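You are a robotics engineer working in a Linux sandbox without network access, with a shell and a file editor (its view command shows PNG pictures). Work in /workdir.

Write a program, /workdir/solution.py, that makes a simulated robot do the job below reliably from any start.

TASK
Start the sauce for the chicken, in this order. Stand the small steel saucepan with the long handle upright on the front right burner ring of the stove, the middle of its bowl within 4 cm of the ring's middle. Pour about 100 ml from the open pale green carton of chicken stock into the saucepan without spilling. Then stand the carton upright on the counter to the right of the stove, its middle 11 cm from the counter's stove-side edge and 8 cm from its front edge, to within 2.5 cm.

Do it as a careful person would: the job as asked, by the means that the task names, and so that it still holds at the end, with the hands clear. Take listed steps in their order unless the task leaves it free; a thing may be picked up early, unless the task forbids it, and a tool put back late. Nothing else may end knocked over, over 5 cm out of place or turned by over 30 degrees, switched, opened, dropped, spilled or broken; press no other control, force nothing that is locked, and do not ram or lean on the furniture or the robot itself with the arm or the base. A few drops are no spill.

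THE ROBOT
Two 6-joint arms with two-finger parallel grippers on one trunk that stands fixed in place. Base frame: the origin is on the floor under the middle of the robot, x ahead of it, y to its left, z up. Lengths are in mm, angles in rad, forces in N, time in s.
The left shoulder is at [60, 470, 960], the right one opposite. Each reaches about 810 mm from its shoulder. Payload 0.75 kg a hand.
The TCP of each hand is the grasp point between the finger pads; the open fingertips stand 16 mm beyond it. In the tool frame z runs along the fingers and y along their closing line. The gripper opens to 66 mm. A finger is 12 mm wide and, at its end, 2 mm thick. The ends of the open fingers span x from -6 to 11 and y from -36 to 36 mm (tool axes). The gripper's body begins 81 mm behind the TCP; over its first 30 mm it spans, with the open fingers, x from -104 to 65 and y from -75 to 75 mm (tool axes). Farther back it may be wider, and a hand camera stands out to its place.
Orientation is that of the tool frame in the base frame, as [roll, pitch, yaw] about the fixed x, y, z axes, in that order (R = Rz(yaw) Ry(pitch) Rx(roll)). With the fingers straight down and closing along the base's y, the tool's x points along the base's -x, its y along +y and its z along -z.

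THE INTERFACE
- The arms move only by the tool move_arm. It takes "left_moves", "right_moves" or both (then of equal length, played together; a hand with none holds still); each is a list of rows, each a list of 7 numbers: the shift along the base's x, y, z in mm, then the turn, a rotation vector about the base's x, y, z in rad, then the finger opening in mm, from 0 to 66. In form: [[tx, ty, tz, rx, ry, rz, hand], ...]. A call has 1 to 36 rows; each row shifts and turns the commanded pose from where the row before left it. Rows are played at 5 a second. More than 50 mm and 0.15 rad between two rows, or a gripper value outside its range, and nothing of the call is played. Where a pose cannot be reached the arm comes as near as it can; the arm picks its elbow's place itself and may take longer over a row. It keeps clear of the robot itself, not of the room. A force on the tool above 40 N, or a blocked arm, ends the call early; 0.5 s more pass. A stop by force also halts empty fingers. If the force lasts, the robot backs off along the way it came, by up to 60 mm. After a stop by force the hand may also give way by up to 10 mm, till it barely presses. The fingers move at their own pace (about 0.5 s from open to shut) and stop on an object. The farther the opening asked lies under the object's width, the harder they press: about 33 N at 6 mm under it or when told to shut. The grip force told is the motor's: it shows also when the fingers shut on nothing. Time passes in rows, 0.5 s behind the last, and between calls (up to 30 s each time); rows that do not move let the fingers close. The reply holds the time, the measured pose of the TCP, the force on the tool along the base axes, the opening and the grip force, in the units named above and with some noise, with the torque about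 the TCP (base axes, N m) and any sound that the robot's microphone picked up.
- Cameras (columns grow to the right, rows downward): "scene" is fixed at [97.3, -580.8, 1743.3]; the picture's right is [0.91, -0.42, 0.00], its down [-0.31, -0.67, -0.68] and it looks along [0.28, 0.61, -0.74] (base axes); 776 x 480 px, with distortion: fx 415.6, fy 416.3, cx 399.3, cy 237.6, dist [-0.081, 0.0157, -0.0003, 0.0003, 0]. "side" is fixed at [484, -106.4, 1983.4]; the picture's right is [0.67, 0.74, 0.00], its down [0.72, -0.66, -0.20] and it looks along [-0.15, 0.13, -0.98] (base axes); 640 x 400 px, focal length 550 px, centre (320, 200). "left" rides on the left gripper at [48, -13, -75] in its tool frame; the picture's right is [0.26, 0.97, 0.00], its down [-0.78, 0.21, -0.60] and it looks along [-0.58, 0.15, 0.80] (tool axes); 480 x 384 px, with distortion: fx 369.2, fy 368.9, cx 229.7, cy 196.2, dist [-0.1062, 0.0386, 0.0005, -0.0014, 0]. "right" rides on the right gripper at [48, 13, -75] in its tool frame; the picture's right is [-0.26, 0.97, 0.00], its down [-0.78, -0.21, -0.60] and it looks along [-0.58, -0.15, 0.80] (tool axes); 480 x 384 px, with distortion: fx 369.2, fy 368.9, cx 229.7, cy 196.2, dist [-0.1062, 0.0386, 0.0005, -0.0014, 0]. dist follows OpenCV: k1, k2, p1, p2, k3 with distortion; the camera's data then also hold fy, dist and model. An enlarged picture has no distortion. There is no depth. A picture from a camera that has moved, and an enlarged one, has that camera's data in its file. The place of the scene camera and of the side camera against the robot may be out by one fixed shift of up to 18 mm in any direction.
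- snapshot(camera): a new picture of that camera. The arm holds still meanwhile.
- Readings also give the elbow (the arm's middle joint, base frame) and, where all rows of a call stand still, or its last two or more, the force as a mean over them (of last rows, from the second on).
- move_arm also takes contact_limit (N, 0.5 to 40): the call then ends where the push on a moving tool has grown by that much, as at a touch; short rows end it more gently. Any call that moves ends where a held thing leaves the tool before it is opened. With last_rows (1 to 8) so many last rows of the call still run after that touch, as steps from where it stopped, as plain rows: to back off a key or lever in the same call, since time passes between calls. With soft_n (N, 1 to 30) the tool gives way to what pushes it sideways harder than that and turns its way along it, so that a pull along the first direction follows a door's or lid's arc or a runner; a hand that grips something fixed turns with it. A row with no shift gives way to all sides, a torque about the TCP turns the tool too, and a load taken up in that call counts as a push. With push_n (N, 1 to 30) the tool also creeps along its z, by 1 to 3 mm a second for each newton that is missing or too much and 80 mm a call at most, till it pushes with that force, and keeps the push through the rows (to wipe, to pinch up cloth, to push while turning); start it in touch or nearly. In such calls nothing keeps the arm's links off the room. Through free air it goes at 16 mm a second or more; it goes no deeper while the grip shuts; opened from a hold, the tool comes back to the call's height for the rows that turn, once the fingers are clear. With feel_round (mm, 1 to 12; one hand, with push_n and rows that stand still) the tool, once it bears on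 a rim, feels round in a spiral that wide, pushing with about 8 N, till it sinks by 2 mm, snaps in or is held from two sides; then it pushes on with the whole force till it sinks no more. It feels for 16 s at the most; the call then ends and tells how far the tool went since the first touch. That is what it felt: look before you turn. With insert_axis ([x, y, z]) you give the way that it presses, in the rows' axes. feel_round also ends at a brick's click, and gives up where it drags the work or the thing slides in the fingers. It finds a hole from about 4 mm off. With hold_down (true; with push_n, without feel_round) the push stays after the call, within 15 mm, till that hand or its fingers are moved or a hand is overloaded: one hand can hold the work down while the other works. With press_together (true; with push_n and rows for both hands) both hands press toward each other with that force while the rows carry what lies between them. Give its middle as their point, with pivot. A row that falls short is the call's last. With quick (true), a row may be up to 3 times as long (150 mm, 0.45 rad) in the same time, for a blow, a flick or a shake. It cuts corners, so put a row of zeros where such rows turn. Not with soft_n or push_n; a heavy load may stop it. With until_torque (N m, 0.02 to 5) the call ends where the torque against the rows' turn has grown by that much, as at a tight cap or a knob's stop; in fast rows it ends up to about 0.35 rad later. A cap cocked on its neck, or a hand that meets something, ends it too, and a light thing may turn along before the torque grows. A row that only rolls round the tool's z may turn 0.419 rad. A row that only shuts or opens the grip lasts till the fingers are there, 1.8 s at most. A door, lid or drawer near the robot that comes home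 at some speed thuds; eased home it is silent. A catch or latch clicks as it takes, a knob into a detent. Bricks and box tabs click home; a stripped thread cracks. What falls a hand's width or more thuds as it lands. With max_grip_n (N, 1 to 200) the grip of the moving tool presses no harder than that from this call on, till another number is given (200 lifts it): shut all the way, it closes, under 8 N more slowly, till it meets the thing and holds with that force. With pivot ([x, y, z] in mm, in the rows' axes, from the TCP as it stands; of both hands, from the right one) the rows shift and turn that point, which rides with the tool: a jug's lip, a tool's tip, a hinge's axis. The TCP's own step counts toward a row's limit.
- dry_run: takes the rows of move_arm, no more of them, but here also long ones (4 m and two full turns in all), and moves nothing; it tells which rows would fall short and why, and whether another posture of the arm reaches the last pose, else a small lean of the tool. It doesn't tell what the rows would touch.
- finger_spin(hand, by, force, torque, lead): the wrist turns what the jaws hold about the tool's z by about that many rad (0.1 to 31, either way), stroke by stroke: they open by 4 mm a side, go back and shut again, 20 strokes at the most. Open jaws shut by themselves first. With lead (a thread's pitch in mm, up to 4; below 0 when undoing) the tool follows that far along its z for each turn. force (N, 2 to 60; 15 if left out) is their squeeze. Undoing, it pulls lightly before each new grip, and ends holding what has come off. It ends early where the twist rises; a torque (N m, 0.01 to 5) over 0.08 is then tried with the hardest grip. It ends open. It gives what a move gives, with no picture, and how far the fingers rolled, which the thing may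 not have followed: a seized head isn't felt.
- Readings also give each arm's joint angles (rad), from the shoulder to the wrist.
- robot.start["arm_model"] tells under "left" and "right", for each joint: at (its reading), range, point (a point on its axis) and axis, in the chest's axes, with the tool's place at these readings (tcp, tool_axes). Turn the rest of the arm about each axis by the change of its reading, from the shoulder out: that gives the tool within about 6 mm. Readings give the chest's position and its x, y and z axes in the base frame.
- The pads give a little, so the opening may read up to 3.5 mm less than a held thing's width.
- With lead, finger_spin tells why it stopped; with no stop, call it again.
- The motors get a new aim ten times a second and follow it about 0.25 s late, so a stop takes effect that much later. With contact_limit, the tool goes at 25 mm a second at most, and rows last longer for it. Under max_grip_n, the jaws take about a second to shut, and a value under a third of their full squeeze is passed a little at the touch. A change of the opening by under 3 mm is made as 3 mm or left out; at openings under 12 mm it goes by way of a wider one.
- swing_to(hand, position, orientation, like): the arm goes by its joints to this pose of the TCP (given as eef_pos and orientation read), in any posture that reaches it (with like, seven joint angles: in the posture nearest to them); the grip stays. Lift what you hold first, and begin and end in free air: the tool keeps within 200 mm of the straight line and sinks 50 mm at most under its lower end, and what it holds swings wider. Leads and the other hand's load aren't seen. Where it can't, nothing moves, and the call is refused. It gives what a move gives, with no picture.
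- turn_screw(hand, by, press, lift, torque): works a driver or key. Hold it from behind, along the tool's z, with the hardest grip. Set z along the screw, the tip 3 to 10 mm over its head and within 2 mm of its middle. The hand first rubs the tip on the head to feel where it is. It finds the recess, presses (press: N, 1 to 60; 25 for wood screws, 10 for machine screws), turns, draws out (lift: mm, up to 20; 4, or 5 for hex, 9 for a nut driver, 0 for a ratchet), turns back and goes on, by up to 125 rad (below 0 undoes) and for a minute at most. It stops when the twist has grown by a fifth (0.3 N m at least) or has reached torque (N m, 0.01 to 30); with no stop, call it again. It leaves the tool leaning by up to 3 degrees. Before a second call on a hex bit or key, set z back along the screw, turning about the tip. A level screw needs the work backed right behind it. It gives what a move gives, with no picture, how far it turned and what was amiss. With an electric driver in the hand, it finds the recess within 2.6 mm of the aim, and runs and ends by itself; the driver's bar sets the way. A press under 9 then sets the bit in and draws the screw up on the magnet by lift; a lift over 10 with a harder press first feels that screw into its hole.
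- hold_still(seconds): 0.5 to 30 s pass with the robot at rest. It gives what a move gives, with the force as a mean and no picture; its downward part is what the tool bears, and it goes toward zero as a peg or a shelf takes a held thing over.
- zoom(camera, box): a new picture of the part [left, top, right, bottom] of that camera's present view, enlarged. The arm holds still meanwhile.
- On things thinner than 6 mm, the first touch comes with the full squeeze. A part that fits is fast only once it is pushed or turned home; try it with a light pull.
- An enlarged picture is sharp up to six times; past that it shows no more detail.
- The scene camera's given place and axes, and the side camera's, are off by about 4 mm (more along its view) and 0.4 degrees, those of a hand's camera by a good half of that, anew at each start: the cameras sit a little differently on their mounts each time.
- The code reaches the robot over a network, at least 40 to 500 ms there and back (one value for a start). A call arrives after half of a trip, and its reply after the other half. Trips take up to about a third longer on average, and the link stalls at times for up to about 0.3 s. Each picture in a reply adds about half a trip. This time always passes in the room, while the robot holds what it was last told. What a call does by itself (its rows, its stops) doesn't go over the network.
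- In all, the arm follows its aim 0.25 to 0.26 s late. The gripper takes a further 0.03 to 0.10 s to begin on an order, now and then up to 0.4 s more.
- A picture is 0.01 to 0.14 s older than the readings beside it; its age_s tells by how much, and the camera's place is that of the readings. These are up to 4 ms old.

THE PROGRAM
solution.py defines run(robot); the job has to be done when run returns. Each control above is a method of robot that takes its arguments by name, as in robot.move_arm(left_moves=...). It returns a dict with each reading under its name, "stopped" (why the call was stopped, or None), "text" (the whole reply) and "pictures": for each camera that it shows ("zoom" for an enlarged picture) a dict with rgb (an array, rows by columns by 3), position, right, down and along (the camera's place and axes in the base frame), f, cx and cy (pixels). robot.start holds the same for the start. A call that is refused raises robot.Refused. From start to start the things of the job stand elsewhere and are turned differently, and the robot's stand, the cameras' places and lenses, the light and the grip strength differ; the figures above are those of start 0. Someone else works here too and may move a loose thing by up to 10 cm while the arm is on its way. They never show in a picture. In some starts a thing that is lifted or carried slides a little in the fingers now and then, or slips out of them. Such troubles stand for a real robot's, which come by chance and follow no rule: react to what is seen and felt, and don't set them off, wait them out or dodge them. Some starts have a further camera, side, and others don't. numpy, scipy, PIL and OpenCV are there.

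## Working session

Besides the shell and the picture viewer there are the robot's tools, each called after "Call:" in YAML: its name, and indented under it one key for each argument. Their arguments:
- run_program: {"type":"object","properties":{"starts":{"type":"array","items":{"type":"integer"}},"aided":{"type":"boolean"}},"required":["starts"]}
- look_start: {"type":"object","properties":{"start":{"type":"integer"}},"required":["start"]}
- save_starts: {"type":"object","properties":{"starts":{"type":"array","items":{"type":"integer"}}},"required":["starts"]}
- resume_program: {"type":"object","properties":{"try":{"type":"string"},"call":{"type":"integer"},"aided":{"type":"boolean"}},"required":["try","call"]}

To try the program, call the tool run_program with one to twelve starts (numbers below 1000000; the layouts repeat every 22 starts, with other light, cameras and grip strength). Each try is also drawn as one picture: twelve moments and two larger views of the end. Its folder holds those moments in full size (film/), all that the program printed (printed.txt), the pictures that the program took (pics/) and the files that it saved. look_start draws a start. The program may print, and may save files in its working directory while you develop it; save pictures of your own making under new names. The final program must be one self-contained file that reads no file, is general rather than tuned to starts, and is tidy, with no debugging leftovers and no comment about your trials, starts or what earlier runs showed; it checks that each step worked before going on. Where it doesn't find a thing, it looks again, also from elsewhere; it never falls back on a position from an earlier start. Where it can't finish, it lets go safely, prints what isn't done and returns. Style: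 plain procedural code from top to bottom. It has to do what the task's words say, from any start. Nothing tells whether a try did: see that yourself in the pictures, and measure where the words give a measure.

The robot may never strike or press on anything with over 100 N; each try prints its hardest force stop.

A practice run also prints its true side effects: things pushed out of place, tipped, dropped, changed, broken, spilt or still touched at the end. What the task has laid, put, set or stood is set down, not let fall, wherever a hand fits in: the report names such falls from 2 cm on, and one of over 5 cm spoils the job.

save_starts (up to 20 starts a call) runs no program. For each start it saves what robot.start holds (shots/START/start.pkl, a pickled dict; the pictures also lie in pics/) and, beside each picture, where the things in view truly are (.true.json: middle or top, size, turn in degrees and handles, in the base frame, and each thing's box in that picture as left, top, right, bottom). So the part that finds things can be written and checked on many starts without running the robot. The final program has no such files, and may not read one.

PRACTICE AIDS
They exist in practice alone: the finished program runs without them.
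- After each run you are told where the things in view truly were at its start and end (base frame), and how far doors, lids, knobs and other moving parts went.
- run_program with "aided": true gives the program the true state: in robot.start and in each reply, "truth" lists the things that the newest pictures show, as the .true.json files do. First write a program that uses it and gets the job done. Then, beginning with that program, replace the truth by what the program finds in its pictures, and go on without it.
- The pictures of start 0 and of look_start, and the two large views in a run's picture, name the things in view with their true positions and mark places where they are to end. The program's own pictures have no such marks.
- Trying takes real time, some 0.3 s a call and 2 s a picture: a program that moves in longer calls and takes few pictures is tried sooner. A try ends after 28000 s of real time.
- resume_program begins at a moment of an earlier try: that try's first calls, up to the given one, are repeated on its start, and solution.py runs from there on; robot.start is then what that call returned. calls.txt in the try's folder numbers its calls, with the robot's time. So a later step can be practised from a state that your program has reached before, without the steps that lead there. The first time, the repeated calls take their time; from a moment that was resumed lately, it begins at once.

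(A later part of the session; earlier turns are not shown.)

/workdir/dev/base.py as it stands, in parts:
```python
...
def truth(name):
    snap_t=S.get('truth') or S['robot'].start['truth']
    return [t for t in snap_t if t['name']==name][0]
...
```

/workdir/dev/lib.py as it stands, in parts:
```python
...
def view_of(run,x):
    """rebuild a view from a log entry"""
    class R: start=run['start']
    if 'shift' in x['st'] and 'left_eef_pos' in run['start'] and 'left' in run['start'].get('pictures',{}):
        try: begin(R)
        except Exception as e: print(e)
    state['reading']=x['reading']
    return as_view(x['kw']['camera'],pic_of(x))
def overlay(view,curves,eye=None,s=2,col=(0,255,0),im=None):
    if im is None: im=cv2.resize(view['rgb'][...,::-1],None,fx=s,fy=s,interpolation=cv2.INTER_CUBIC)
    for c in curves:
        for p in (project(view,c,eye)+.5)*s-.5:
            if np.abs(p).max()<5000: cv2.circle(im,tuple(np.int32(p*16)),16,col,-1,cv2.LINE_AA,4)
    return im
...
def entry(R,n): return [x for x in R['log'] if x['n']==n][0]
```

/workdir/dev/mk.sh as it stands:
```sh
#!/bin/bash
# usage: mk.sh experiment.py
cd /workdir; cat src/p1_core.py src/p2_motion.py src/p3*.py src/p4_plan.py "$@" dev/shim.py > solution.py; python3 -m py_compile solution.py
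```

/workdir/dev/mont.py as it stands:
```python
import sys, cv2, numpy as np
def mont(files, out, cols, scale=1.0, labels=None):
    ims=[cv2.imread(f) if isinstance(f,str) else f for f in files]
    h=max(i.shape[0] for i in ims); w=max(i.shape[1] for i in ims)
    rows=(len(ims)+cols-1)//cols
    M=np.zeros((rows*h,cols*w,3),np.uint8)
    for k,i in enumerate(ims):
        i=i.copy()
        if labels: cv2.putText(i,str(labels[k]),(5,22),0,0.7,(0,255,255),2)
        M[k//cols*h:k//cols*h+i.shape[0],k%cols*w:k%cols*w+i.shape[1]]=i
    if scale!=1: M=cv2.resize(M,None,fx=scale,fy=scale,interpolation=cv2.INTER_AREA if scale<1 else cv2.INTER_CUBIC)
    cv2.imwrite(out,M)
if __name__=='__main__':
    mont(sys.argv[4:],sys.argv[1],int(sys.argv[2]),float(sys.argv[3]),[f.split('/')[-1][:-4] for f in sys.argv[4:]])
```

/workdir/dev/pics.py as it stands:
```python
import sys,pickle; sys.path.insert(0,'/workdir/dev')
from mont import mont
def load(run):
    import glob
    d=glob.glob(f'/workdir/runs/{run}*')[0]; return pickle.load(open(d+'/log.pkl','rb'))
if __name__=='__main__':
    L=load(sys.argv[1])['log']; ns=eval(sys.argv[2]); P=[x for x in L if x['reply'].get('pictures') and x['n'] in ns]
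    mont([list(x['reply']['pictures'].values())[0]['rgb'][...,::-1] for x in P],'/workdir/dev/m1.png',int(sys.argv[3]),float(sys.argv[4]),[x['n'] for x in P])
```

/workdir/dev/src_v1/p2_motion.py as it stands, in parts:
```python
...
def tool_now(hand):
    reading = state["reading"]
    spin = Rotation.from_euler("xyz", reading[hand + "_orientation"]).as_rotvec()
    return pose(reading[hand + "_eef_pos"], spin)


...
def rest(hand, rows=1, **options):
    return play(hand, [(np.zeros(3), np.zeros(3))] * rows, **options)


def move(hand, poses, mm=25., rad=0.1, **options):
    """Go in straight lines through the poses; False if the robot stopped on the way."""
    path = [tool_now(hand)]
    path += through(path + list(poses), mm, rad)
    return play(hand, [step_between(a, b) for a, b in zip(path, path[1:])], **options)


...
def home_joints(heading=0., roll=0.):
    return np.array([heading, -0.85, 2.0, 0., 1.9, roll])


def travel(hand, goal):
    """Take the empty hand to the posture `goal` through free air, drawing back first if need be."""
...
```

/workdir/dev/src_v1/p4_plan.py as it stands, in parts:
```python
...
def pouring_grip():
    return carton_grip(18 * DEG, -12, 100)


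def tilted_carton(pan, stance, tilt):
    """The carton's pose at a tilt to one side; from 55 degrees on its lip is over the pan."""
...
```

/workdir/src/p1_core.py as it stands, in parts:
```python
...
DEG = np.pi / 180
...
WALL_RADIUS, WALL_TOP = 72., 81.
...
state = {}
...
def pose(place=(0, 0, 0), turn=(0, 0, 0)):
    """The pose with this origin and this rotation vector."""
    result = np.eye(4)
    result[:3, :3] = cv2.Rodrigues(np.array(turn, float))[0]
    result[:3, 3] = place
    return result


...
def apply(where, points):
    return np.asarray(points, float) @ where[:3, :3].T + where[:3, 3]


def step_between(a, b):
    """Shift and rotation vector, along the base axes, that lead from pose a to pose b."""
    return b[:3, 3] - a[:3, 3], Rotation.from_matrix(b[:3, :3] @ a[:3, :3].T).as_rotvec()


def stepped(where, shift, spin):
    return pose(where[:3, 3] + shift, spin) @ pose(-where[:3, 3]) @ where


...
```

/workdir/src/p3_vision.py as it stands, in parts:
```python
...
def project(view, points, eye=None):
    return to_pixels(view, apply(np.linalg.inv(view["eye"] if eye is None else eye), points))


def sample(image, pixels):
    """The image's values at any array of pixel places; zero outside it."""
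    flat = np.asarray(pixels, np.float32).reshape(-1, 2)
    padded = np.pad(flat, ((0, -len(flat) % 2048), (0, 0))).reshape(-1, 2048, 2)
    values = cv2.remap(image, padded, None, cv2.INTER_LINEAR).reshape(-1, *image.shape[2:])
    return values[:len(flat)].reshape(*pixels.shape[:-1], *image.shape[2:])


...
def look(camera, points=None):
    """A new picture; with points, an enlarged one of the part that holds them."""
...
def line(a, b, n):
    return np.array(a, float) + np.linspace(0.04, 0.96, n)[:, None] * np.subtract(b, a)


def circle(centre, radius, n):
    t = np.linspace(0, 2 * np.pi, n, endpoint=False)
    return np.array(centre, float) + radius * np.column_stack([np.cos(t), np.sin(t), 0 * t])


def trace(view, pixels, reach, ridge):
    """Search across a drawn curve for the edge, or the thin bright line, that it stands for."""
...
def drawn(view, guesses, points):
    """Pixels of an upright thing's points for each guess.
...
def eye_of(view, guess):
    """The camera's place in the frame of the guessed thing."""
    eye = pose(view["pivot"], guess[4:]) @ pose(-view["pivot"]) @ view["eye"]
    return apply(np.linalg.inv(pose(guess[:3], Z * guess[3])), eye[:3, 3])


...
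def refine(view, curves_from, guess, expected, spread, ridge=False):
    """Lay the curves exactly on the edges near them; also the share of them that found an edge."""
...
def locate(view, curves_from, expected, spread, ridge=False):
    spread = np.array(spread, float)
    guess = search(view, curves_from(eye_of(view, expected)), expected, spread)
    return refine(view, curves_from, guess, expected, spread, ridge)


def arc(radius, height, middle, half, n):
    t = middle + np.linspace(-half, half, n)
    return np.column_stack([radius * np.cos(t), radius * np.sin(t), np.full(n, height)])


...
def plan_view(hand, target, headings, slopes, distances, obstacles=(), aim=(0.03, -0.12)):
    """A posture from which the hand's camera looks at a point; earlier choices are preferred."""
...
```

View /workdir/dev/m1.png

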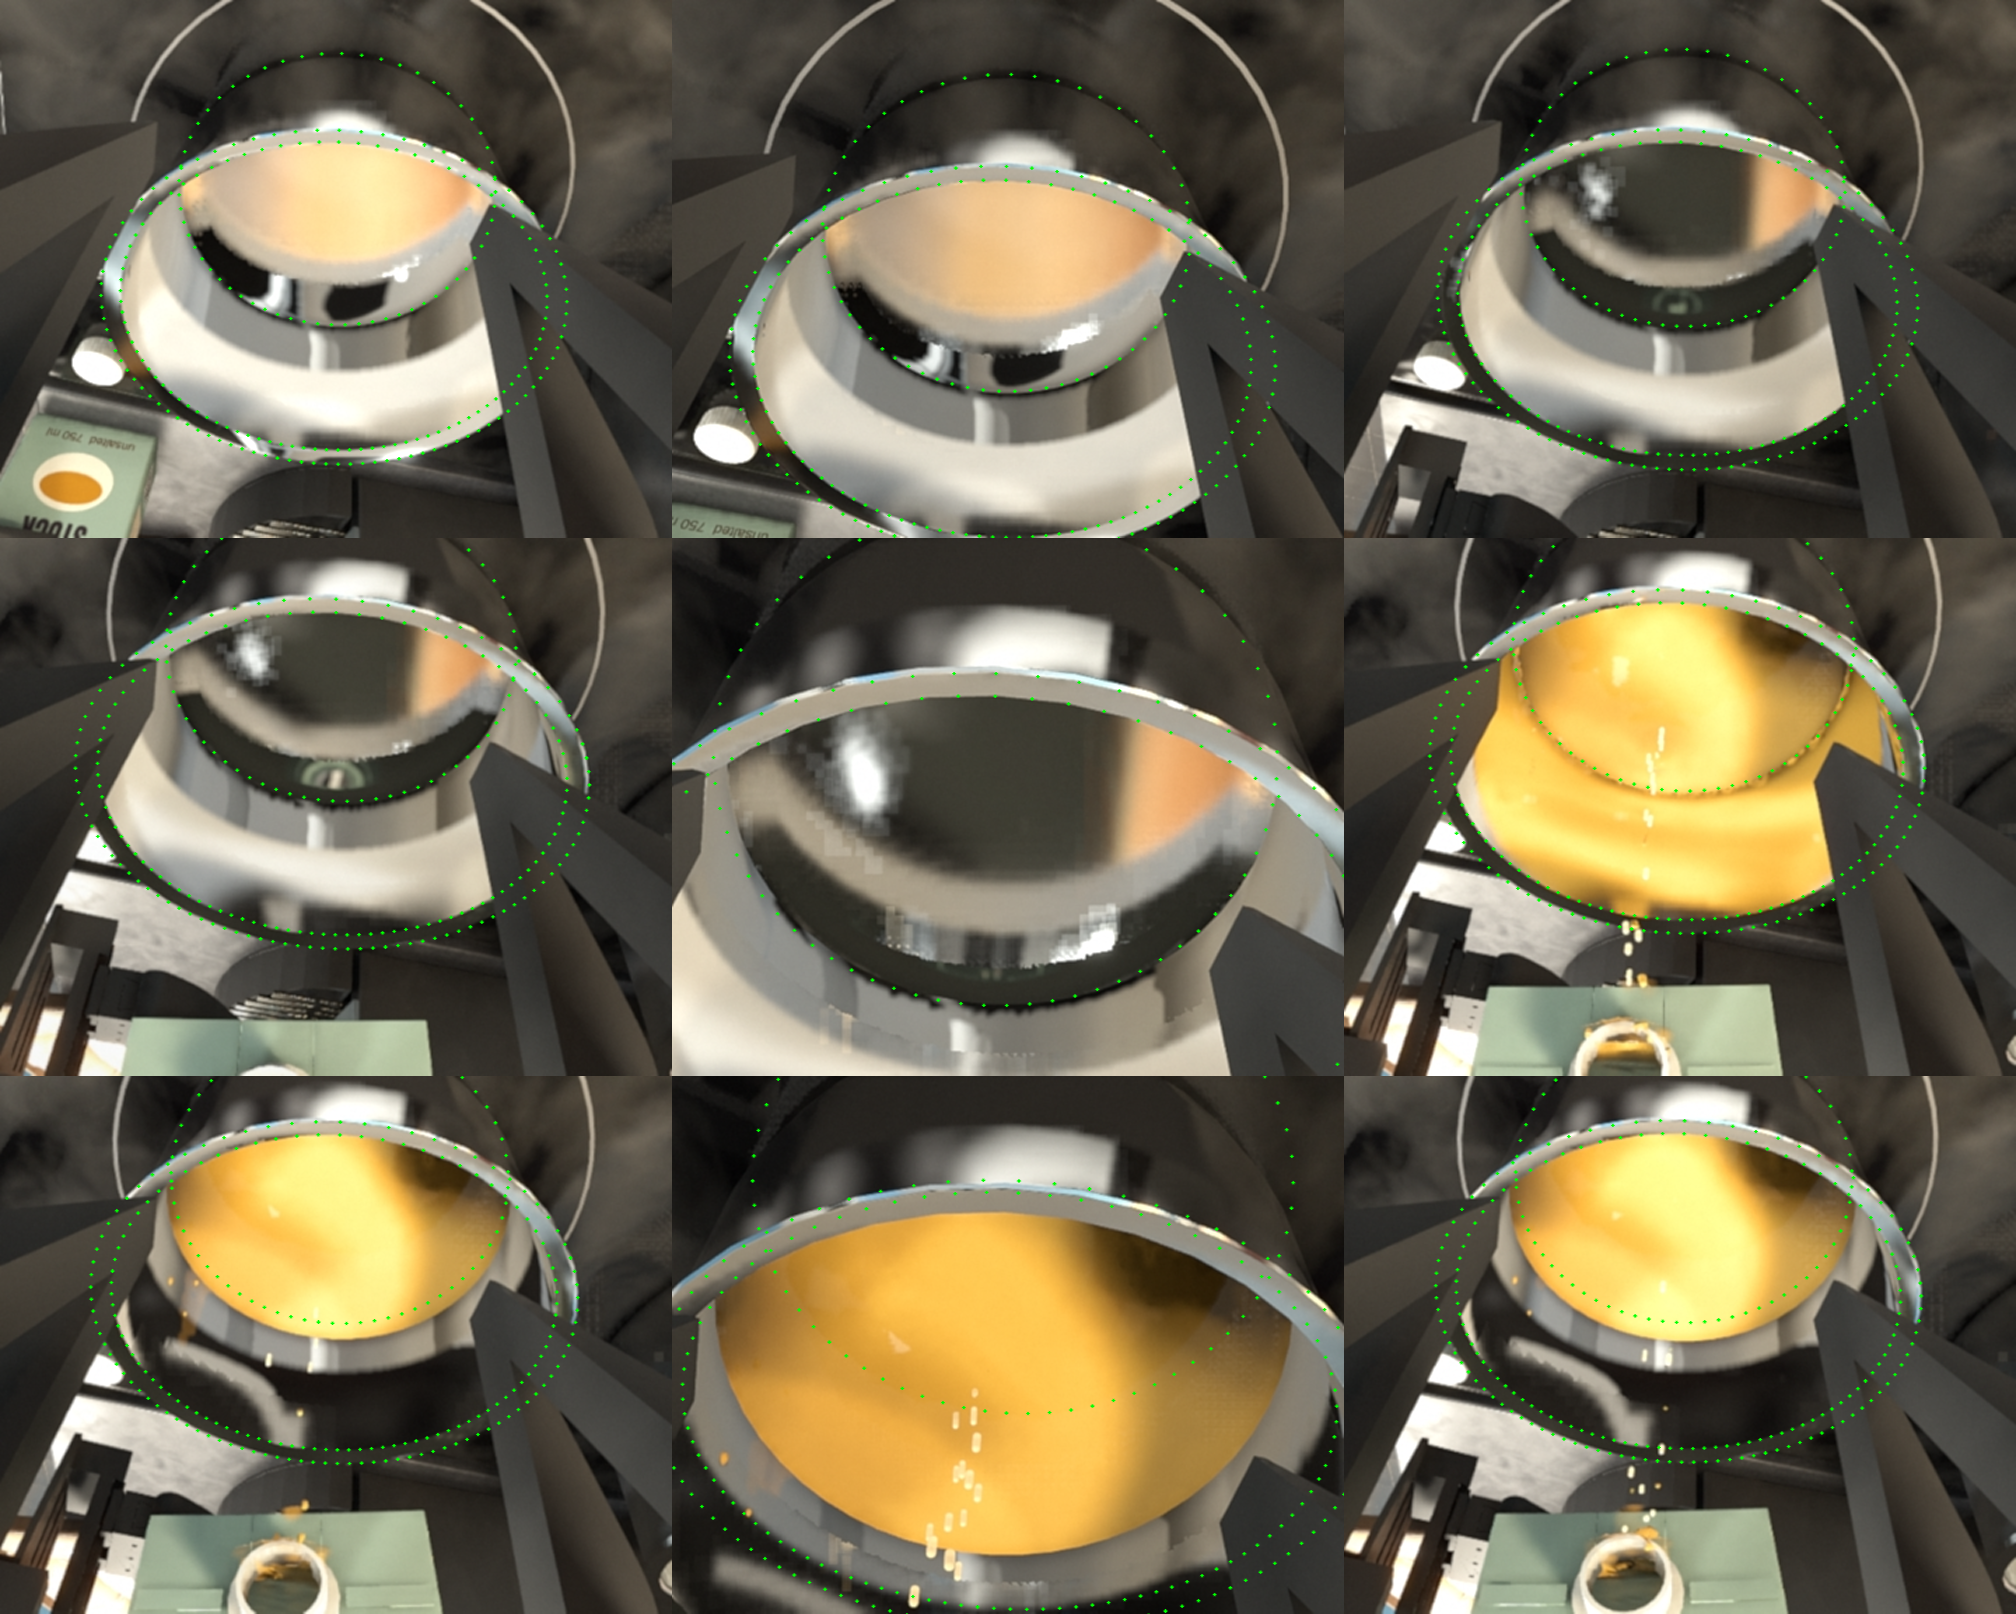

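```bash
cd /workdir && cat > dev/t5.py <<'EOF'
exec(open('/workdir/dev/lib.py').read())
R8=load('008'); R9=load('009')
V=[view_of(R8,entry(R8,n)) for n in (66,64,65,112)]+[view_of(R8,entry(R9,n)) for n in (4,80,96,104)]
liquid=[None]*5+[0,1,2]
V[0]['eye']=pose((-7.8,11.8,5.4))@V[0]['eye']
for v in V[1:]:
    g,sh=locate(v,rim_curves,np.r_[506,99,912,0,0,0,0],[8,8,6,1e-3,.04,.04,.01])
    v['eye']=pose(np.array([505.5,99,912])-g[:3])@pose(v['pivot'],g[4:])@pose(-v['pivot'])@v['eye']
names='cx cy rimz ir iz fr fz wr l0 l1 l2 l3 rimr'.split()
g0=np.array([505.5,99.,84.8,72,81,72,4,72,13,15,15,15,77]); gs=np.array([2,2,2,2,2,2,3,2,5,5,5,5,.02])
x0=np.r_[g0,np.zeros(6*len(V))]; sp=np.r_[gs,[5,5,15,.004,.004,.004],np.tile([10,10,10,.05,.05,.05],len(V)-1)]
def eye(x,i):
    p=x[len(g0)+6*i:][:6]; e=V[i]['eye']; piv=np.array([507,99,990.]); return pose(piv+p[:3],p[3:])@pose(-piv)@e
def arcs(x,i,x_ref):
    c=np.array([x[0],x[1],912]); e=eye(x_ref,i)[:3,3]; az=np.arctan2(99-e[1],506-e[0])
    A=lambda r,z,half,n=90: c+arc(r,z,az,half,n)
    out=[(circle((510,100,912),103.5,150) if i==0 else np.array([510,100,912])+arc(103.5,0,az+np.pi,1.4,80),True),(A(x[12],x[2],3.1,200),False),(A(x[3],x[4],3.1 if i else 1.5,200),False)]
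    if liquid[i] is None: out.append((A(x[5],x[6],1.0 if i==0 else 1.35),False))
    else: out.append((A(x[7],x[8+liquid[i]],1.5),False))
    return out
x=x0.copy()
for reach in (6,5,4,3,3,2,2):
    obs=[[trace(V[i],project(V[i],c,eye(x,i)),reach*(3 if k==0 and reach>4 else 1),r) for k,(c,r) in enumerate(arcs(x,i,x))] for i in range(len(V))]; xr=x.copy()
    def res(x):
        return np.concatenate([w*((project(V[i],c,eye(x,i))-f)*n).sum(1) for i in range(len(V)) for k,((c,r),(f,n,w,iv)) in enumerate(zip(arcs(x,i,xr),obs[i]))]+[(x-x0)/sp])
    x=least_squares(res,x,x_scale=sp,loss='soft_l1',f_scale=max(reach/4,.6),max_nfev=8).x
print(dict(zip(names,x.round(2).tolist()))); print(x[len(g0):].reshape(-1,6)*[1,1,1,57,57,57])
mont([overlay(V[i],[c[::2] for c,r in arcs(x,i,x)],eye(x,i),s=2 if i else 1.24) for i in (0,1,4,6)],'dev/m1.png',2,1)
EOF
time python3 dev/t5.py
```

```text
{'cx': 504.33, 'cy': 98.86, 'rimz': 86.59, 'ir': 71.78, 'iz': 83.86, 'fr': 69.12, 'fz': 10.8, 'wr': 71.46, 'l0': 17.47, 'l1': 19.66, 'l2': 20.95, 'l3': 15.0, 'rimr': 77.24}
[[  6.4   11.31 -11.15   0.26  -0.2   -0.03]
 [ -1.17   0.47   2.53  -0.06   0.11  20.63]
 [ -1.32   0.19   2.52   0.01  -0.08  19.45]
 [ -1.48   1.46   4.67   1.7    0.05  -3.35]
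 [ -1.83   1.04   4.18   1.46  -0.09  -1.87]
 [ -1.49   0.47   3.25   0.58  -0.04  12.25]
 [ -1.48   0.47   3.25   0.54  -0.11  11.62]
 [ -1.6    0.58   3.36   0.62  -0.05  12.91]]
real	0m20.990s
user	0m23.325s
sys	0m0.775s
```

View /workdir/dev/m1.png

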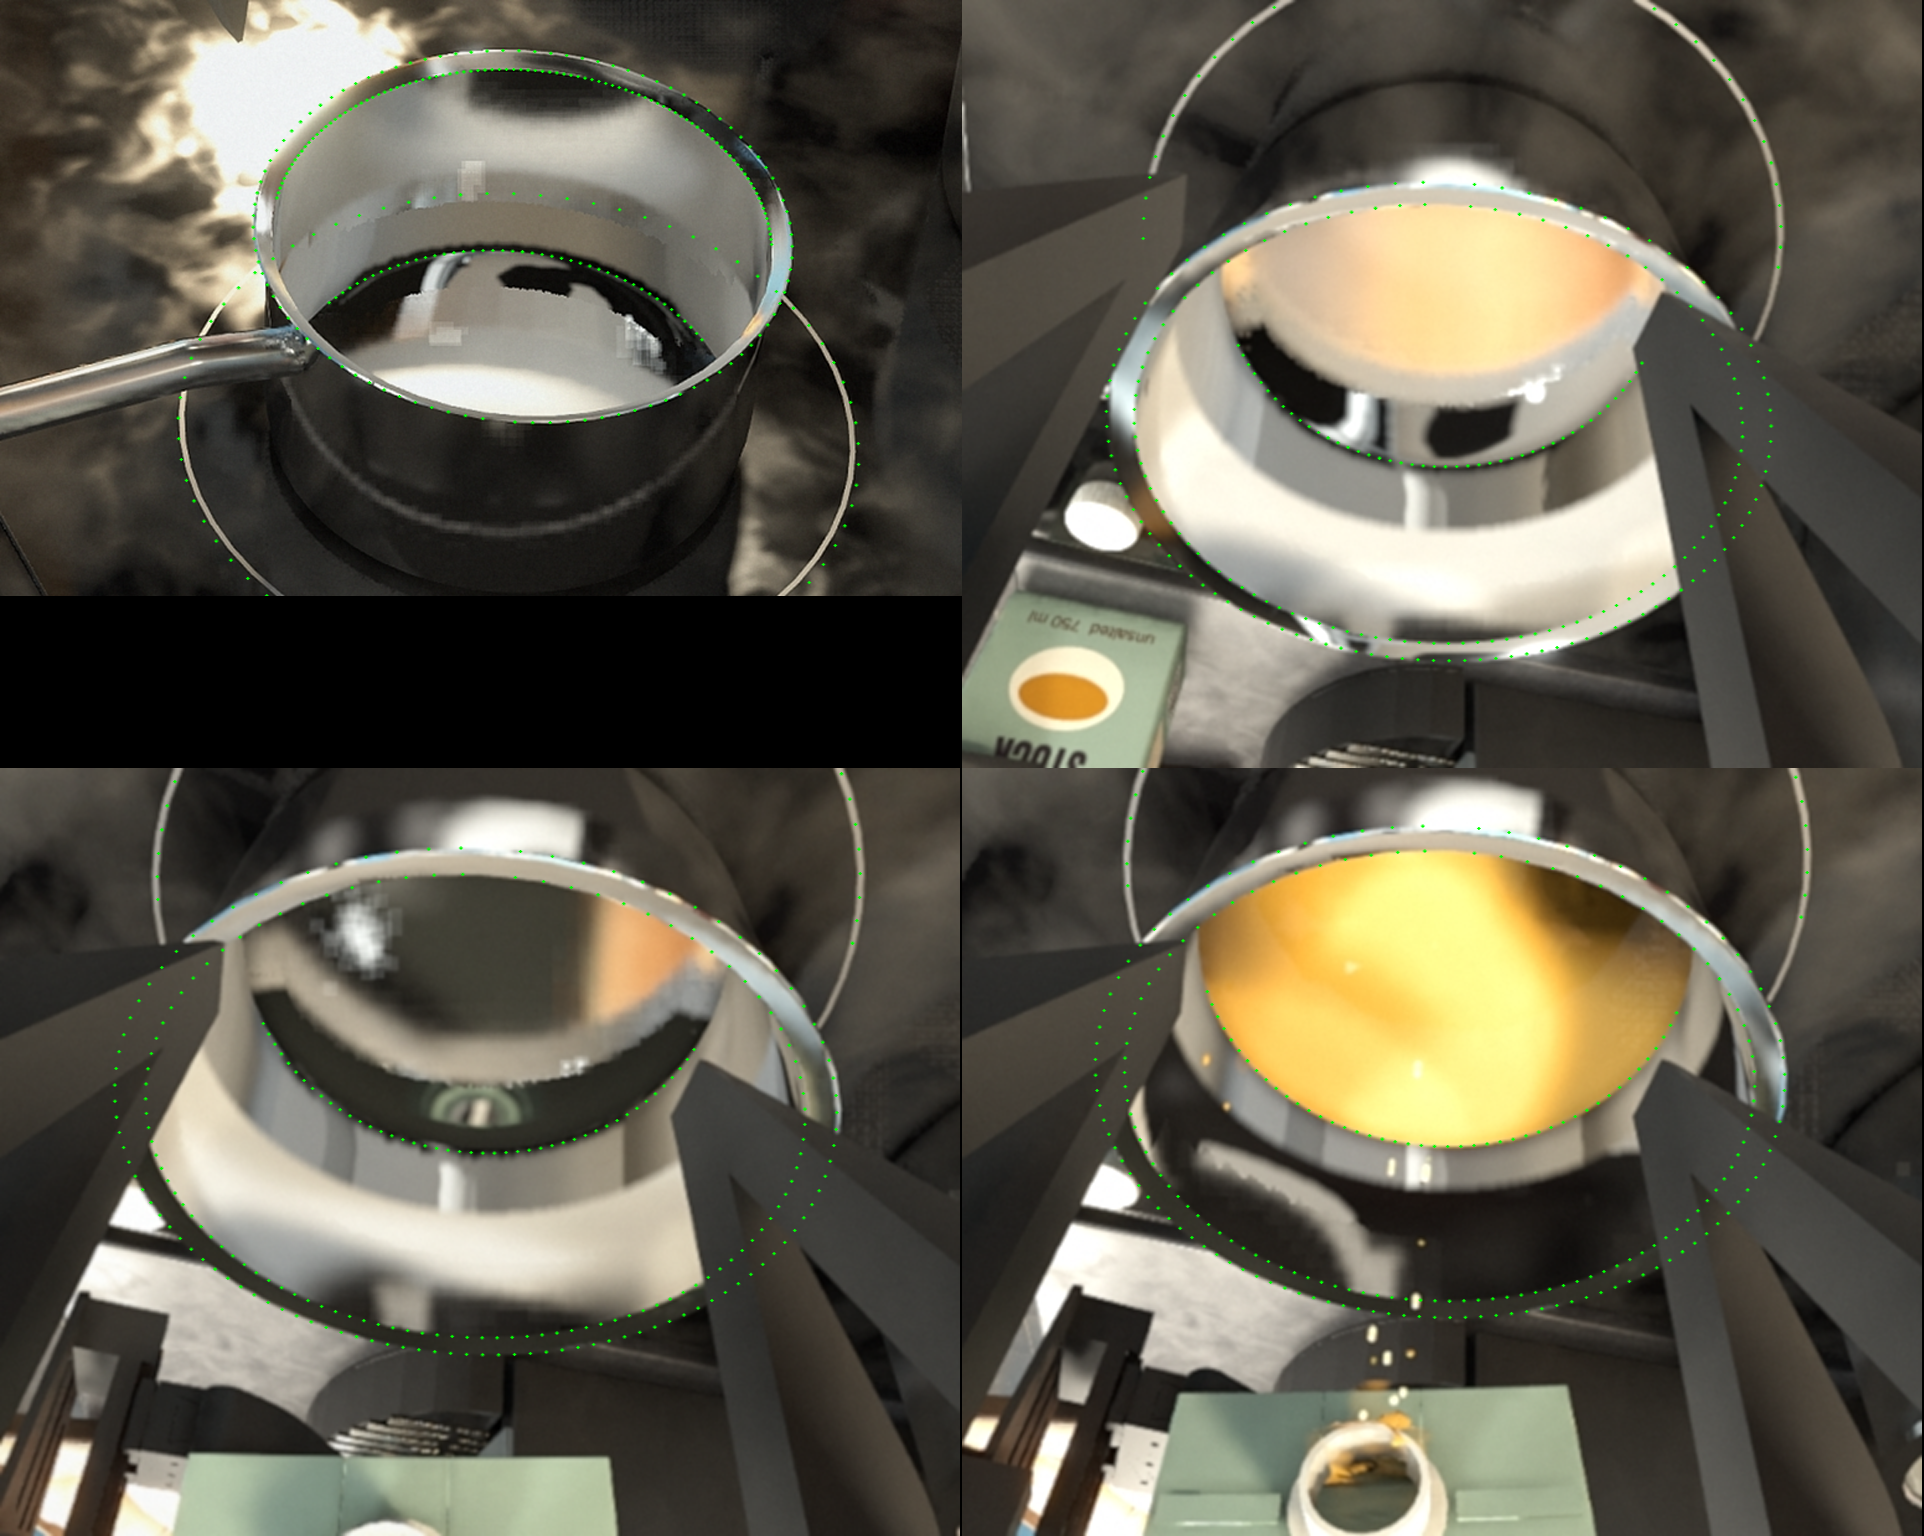

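```bash
cd /workdir && sed -i 's/^WALL_RADIUS, WALL_TOP = .*/WALL_RADIUS, WALL_TOP = 71.6, 82.2/' src/p1_core.py && cat > dev/t7.py <<'EOF'
exec(open('/workdir/dev/lib.py').read())
R8=load('008'); R9=load('009')
rows=[]; g=None
for x in R9['log']:
    if x['call']!='snapshot': continue
    if (x['n']-4)%8!=4 and x['n'] not in (28,30,36,38): continue
    v=view_of(R8,x)
    exp=np.r_[503.3,96.5,918.5,0,1.55*DEG,1.6*DEG,0]
    g,sh=refine(v,rim_curves,exp,exp,np.array([3,3,3,1e-3,.01,.01,.001]))
    e=eye_of(v,g); az=np.arctan2(-e[1],-e[0]); zs=np.arange(-2,26,.1)
    px=np.array([drawn(v,g,arc(WALL_RADIUS,z,az,1.35,200))[0] for z in zs])
    U=sample(v['rgb'].astype(np.float32),px)
    im=cv2.resize(U[::-1,:,::-1].astype(np.uint8),(260,280))
    for z in range(0,26,2): cv2.line(im,(0,int((26-z)*10)),(10 if z%10 else 30,int((26-z)*10)),(255,0,0))
    rows.append((im,f"{x['n']} {x['tag']}")); print(x['n'],x['tag'],g[:3],g[4:]/DEG,round(sh,2))
mont([r[0] for r in rows],'dev/m1.png',6,1.2,[r[1] for r in rows])
EOF
python3 dev/t7.py
```

```text
8 t88 [503.35  97.29 917.78] [ 1.7   1.57 -0.  ] 0.9
16 t89 [503.54  97.23 917.77] [ 1.75  1.62 -0.  ] 0.89
24 t90 [503.37  97.28 917.62] [ 1.79  1.49 -0.  ] 0.89
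28 t91 [503.65  96.94 917.98] [ 1.68  1.39 -0.  ] 0.92
30 t91 [503.56  96.95 917.85] [ 1.71  1.48 -0.  ] 0.91
32 t91 [503.47  97.12 917.74] [ 1.73  1.47 -0.  ] 0.95
36 t92 [503.52  97.03 917.96] [ 1.67  1.45 -0.  ] 0.91
38 t92 [503.47  97.19 917.84] [ 1.7   1.47 -0.  ] 0.93
40 t92 [503.37  97.17 917.82] [ 1.71  1.51 -0.  ] 0.95
48 t93 [503.36  97.09 917.9 ] [ 1.79  1.54 -0.  ] 0.91
56 t94 [503.36  97.18 917.93] [ 1.73  1.48 -0.  ] 0.91
64 t95 [503.54  97.21 917.98] [ 1.7  1.5 -0. ] 0.9
72 t96 [503.3   97.21 918.27] [ 1.71  1.52 -0.  ] 0.92
80 t97 [503.33  97.05 917.84] [ 1.75  1.49 -0.  ] 0.85
88 t98 [503.39  96.98 917.82] [ 1.75  1.51 -0.  ] 0.9
96 t100 [503.29  97.03 917.92] [ 1.74  1.5  -0.  ] 0.87
104 t103 [503.24  97.02 918.06] [ 1.69  1.49 -0.  ] 0.86
```

View /workdir/dev/m1.png

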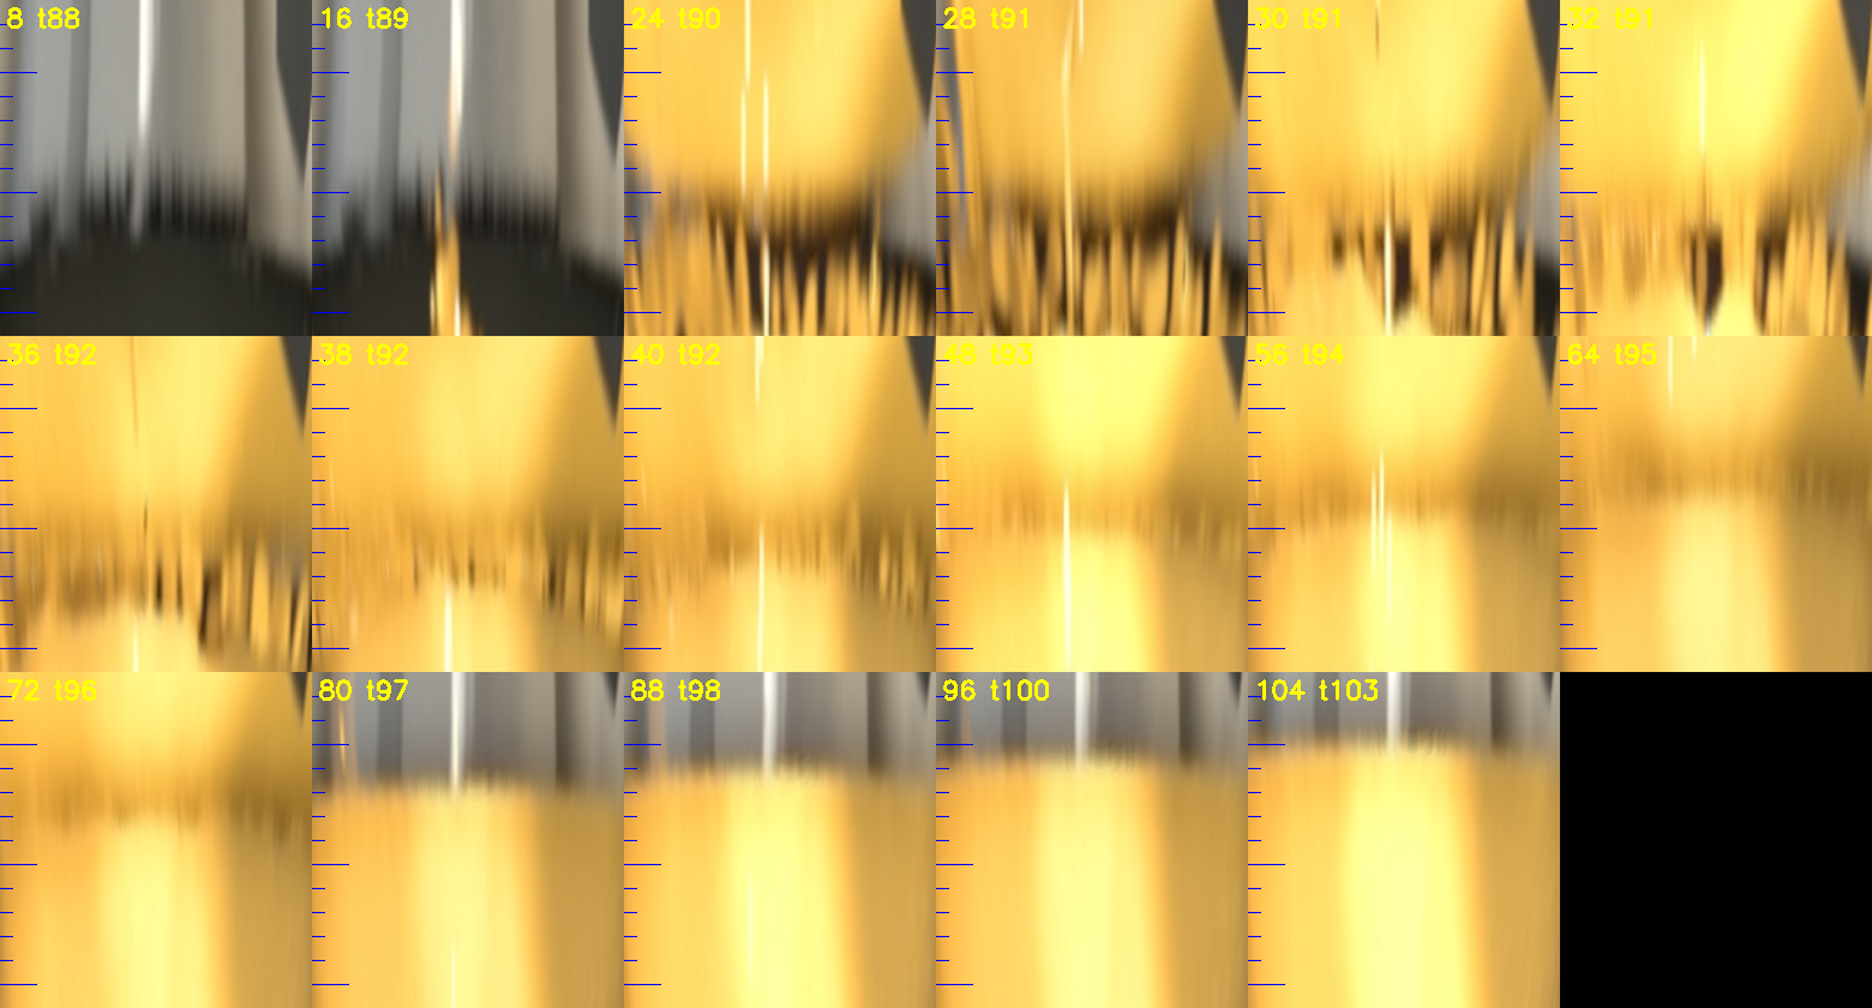

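```bash
cd /workdir && cat > dev/e7.py <<'EOF'
def tag(t): state['tag']=t
def run(robot):
    state.update(pickle.load(open('/workdir/runs/008_start0/st.pkl','rb'))); state['robot']=robot; robot.start={**robot.start,'pictures':pickle.load(open('/workdir/runs/008_start0/log.pkl','rb'))['start']['pictures']}
    rest('right')
    h='right'; pan=state['pan']; stance=state['stance']; G2=pouring_grip()
    inside=apply(pan,np.vstack([circle((0,0,0),85,12),circle((0,0,85),98,12)]))
    def views(name):
        state['carton']=tool_now(h)@np.linalg.inv(G2)
        for hd,sl in ((-70,42),(-60,60),(-60,84),(-15,45),(-110,50)):
            q=plan_view('left',apply(pan,(0,0,50)),np.array([hd])*DEG,np.array([sl])*DEG,(290,260,320))
            if q is None: print('no',hd,sl); continue
            travel('left',q); tag(f'{name} {hd} {sl}'); look('left',inside)
        travel('left',home_joints()); look('scene',inside)
        if 'side' in robot.start['pictures']: look('side',inside)
    views('drops')
    for end in (92,94,97,104):
        move(h,[tilted_carton(pan,stance,t*DEG)@G2 for t in range(0,86,5)],mm=12,rad=.08)
        T=tilted_carton(pan,stance,end*DEG)@G2
        move(h,[T],rad=.01); rest(h,30)
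        R=(tool_now(h)@np.linalg.inv(G2))[:3,2]; look('scene')
        print(end,robot.n,round(np.arccos(R[2])/DEG,2),robot.truth['stock carton']['tilt'],robot.truth['stock carton']['foot_top_z'])
        move(h,[tilted_carton(pan,stance,t*DEG)@G2 for t in range(85,-1,-5)],mm=12,rad=.1)
        views(f't{end}')
EOF
dev/mk.sh dev/e7.py
```

```text
(no output)
```

Call:
resume_program:
  try: "008_start0"
  call: 119
  aided: true

```text
start 0: the program ran to its end; ended at 455 s after 116 calls; force stops 0; side effects: stock is still touched; picture: runs/010_start0/film.png
truly, at the start (base frame, mm): small saucepan middle [491.0, 181.0, 962.0], turned -87.0 degrees; front right burner top [510.0, 100.0, 912.0], turned -90.0 degrees; stock carton middle [462.0, -131.0, 1002.0], turned -90.0 degrees; kitchen counter middle [706.0, -1200.0, 949.0], turned -90.0 degrees; chicken breast middle [346.0, -514.0, 935.0]; chicken breast middle [342.0, -383.0, 929.0]; baking sheet middle [419.0, -524.0, 932.0], turned -72.0 degrees; chicken breast middle [455.0, -445.0, 935.0]; grinder head middle [573.0, -427.0, 1051.0], turned to 0.0 degrees (shut 0.0, open 360.0); hot water knob middle [579.0, -348.0, 1173.0], turned to 0.0 degrees (shut 0.0, open 90.0); chicken breast middle [406.0, -657.0, 938.0]; chicken breast middle [501.0, -599.0, 936.0]; pepper grinder middle [573.0, -427.0, 975.0], turned -38.0 degrees; steel milk jug middle [552.0, -266.0, 998.0], turned -85.0 degrees; carton cap middle [400.0, -50.0, 918.0], turned -90.0 degrees; drip grid middle [567.0, -249.0, 955.0], turned -90.0 degrees
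truly, at the end (base frame, mm): small saucepan middle [424.0, 97.0, 962.0], turned -179.0 degrees; front right burner top [510.0, 100.0, 912.0], turned -90.0 degrees; stock carton middle [531.0, -33.0, 1005.0], turned -168.0 degrees; kitchen counter middle [706.0, -1200.0, 949.0], turned -90.0 degrees; carton cap middle [400.0, -50.0, 918.0], turned -90.0 degrees; coffee button middle [589.0, -149.0, 1132.0], slid to -0.0 (shut 0.0, open 2.0); espresso power button middle [589.0, -149.0, 1182.0], slid to -0.0 (shut 0.0, open 2.0); steel milk jug middle [552.0, -266.0, 998.0], turned -85.0 degrees; drip grid middle [567.0, -249.0, 955.0], turned -90.0 degrees; drip tray middle [567.0, -249.0, 934.0], turned -90.0 degrees; glass pot lid middle [775.0, 90.0, 1048.0], turned -90.0 degrees; steel pot middle [775.0, 90.0, 970.0], turned -70.0 degrees; espresso machine middle [770.0, -249.0, 1086.0], turned -90.0 degrees; hot water knob middle [579.0, -348.0, 1173.0], turned to 0.0 degrees (shut 0.0, open 90.0); upright spoon rest middle [690.0, 300.0, 999.0], turned -90.0 degrees; wooden spatula middle [714.0, 300.0, 1082.0], turned -90.0 degrees
truly, parts that move: grinder head turns from 0 (shut) to 360 (open) degrees: 0 at the start, 0 to 0 on the way, 0 at the end; hot water knob turns from 0 (shut) to 90 (open) degrees: 0 at the start, 0 to 0 on the way, 0 at the end; coffee button slides from 0 (shut) to 2 (open) mm: -0 at the start, -0 to -0 on the way, -0 at the end; espresso power button slides from 0 (shut) to 2 (open) mm: -0 at the start, -0 to -0 on the way, -0 at the end; microwave start button slides from 0 (shut) to 2 (open) mm: -0 at the start, -0 to -0 on the way, -0 at the end; microwave stop button slides from 0 (shut) to 2 (open) mm: -0 at the start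, -0 to -0 on the way, -0 at the end
92 24 92.22 92 [1045.0, 1115.0]
94 48 94.35 94 [1048.0, 1120.0]
97 72 97.44 97 [1050.0, 1131.0]
104 96 104.39 104 [1054.0, 1156.0]
```

```bash
cd /workdir && python3 - <<'EOF'
exec(open('/workdir/dev/lib.py').read())
def T_of(r,h): return pose(r[h+'_eef_pos'],Rotation.from_euler('xyz',r[h+'_orientation']).as_rotvec())
R8=load('008'); R=load('010')
for h in ('right','left'):
  C=T_of(R8['start'],h)
  print(h)
  for run,RR in ((8,R8),(10,R)):
    for x in RR['log']:
        if x['call']!='move_arm': continue
        rows=x['kw'].get(h+'_moves')
        if rows:
            for r in rows: C=stepped(C,np.array(r[:3]),np.array(r[3:6]))
        M=T_of(x['reply'],h); s,w=step_between(C,M)
        if rows and np.abs(np.array(rows)[:,:6]).sum()>(20 if h=='right' else 100) and (run==8 or x['n']<50): print(run,x['n'],len(rows),M[:3,3].round(),'lag',s.round(1),(w/DEG).round(1),x['reply'][h+'_wrist_force'])
EOF
python3 dev/pics.py 010 'range(0,200)' 7 0.62
```

```text
right
8 28 25 [ 420. -199. 1132.] lag [-2.3 -2.5 -4.6] [-0.3  0.9 -0.2] [-13.6, -5.9, -7.5]
8 32 2 [ 439. -172. 1121.] lag [-1.  -2.5 -3.6] [0.3 0.5 0. ] [-15.4, -6.6, -9.4]
8 37 3 [ 456. -128. 1100.] lag [-1.8 -2.5 -4.8] [-0.1  1.  -0. ] [-15.4, -9.2, -6.8]
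8 45 7 [ 462. -124. 1042.] lag [  1.7   1.5 -17.8] [-0.8  2.   0.1] [18.5, 9.9, 5.0]
8 48 4 [ 461. -124. 1059.] lag [  1.2   1.2 -21.1] [-1.   2.2  0.2] [-7.6, -3.6, -12.5]
8 50 27 [ 416. -162. 1080.] lag [-3.   0.4 -7.7] [-0.9  0.6  0.1] [-9.0, -13.3, -10.6]
8 52 9 [ 420. -159. 1053.] lag [-3.   2.7 -0.9] [-0.7  0.   0. ] [-0.1, 1.5, 3.4]
8 56 12 [ 399. -158. 1021.] lag [-0.3  2.5  2.8] [ 0.3 -0.  -0. ] [2.2, 2.0, 5.8]
8 67 5 [ 394. -158. 1032.] lag [ -2.4   3.4 -21.8] [-2.5  1.4  0.1] [0.9, -0.3, -12.5]
8 69 15 [ 523.  -41. 1056.] lag [ -3.3  -0.9 -13. ] [-0.9  0.6 -0.4] [-11.7, -14.7, -3.5]
8 71 19 [ 519.   -1. 1063.] lag [ -0.6   0.2 -15.2] [-0.5  1.4  0.4] [-10.9, -22.3, -5.5]
8 117 18 [ 523.  -34. 1026.] lag [  0.4   5.1 -35. ] [-2.8  2.  -0.2] [12.1, 20.0, -5.0]
10 21 36 [ 518.   -6. 1090.] lag [  0.8   1.4 -14.3] [-0.7  1.6  0.4] [-7.0, -14.6, -3.7]
10 25 19 [ 523.  -35. 1027.] lag [ -0.2   4.9 -34.3] [-2.7  1.9 -0.3] [13.0, 20.1, -3.9]
10 45 35 [ 517.   -5. 1088.] lag [  0.5   2.  -14.3] [-0.6  1.2  0.4] [-7.9, -17.0, -3.4]
10 49 19 [ 524.  -36. 1030.] lag [ -0.2   3.3 -31.6] [-2.9  1.5 -0.3] [7.5, 11.5, -4.7]
left
8 1 14 [ 487.  142. 1043.] lag [-6.2  2.4 -1.8] [ 0.1  2.1 -0.2] [-18.1, 14.5, -8.1]
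8 13 17 [ 386.   91. 1013.] lag [ -2.5   3.6 -16.9] [3.1 2.6 0.6] [-6.5, 5.6, -11.2]
8 24 36 [ 161.  444. 1138.] lag [-4.1  3.3  3.6] [-1.   0.3 -0.1] [-5.1, -0.4, -7.8]
8 62 12 [ 477.  171. 1046.] lag [-2.4  4.8 -1. ] [0.1 1.7 0.5] [-19.0, 12.8, -11.6]
10 2 4 [ 457.  232. 1094.] lag [  2.   -0.6 -11.3] [ 0.8  2.8 -0.5] [17.2, -7.9, 7.8]
10 5 6 [ 450.  183. 1148.] lag [-2.   2.7 -0.8] [-0.2  1.8  0.2] [-17.0, 15.1, -15.2]
10 8 13 [ 491.  120. 1159.] lag [-1.1  2.8 -1.9] [1.1 1.3 1.2] [5.3, -4.6, 8.7]
10 11 26 [ 375.  129. 1099.] lag [  1.6  -0.5 -11.2] [ 0.8  1.3 -0.3] [13.0, -17.3, 9.3]
10 14 26 [ 541.  225. 1125.] lag [-3.4  2.3 -1.8] [1.6 1.9 0.1] [-21.8, 6.0, -11.5]
10 17 24 [ 164.  471. 1149.] lag [0.7 2.6 5.3] [-0.9 -0.3 -0.6] [6.0, -2.4, 7.8]
10 26 18 [ 452.  236. 1097.] lag [-4.1  5.6 -0.3] [0.1 1.9 0.2] [-13.3, 8.1, -8.2]
10 29 6 [ 455.  179. 1139.] lag [-1.3  3.3 -0.5] [-0.3  2.   0.3] [-17.0, 15.4, -14.6]
10 32 13 [ 490.  122. 1163.] lag [-0.9  2.8 -1.8] [1.1 1.4 0.9] [-15.6, 16.6, -14.1]
10 35 26 [ 375.  130. 1104.] lag [  2.6  -0.9 -11.6] [ 0.8  1.3 -0.4] [13.7, -14.6, 9.7]
10 38 26 [ 540.  226. 1125.] lag [-3.6  2.9 -2.5] [1.4 1.9 0.1] [-9.0, 3.1, -2.3]
10 41 23 [ 163.  470. 1150.] lag [0.7 2.4 5.1] [-1.1 -0.5 -0.6] [6.6, -2.4, 8.1]
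```

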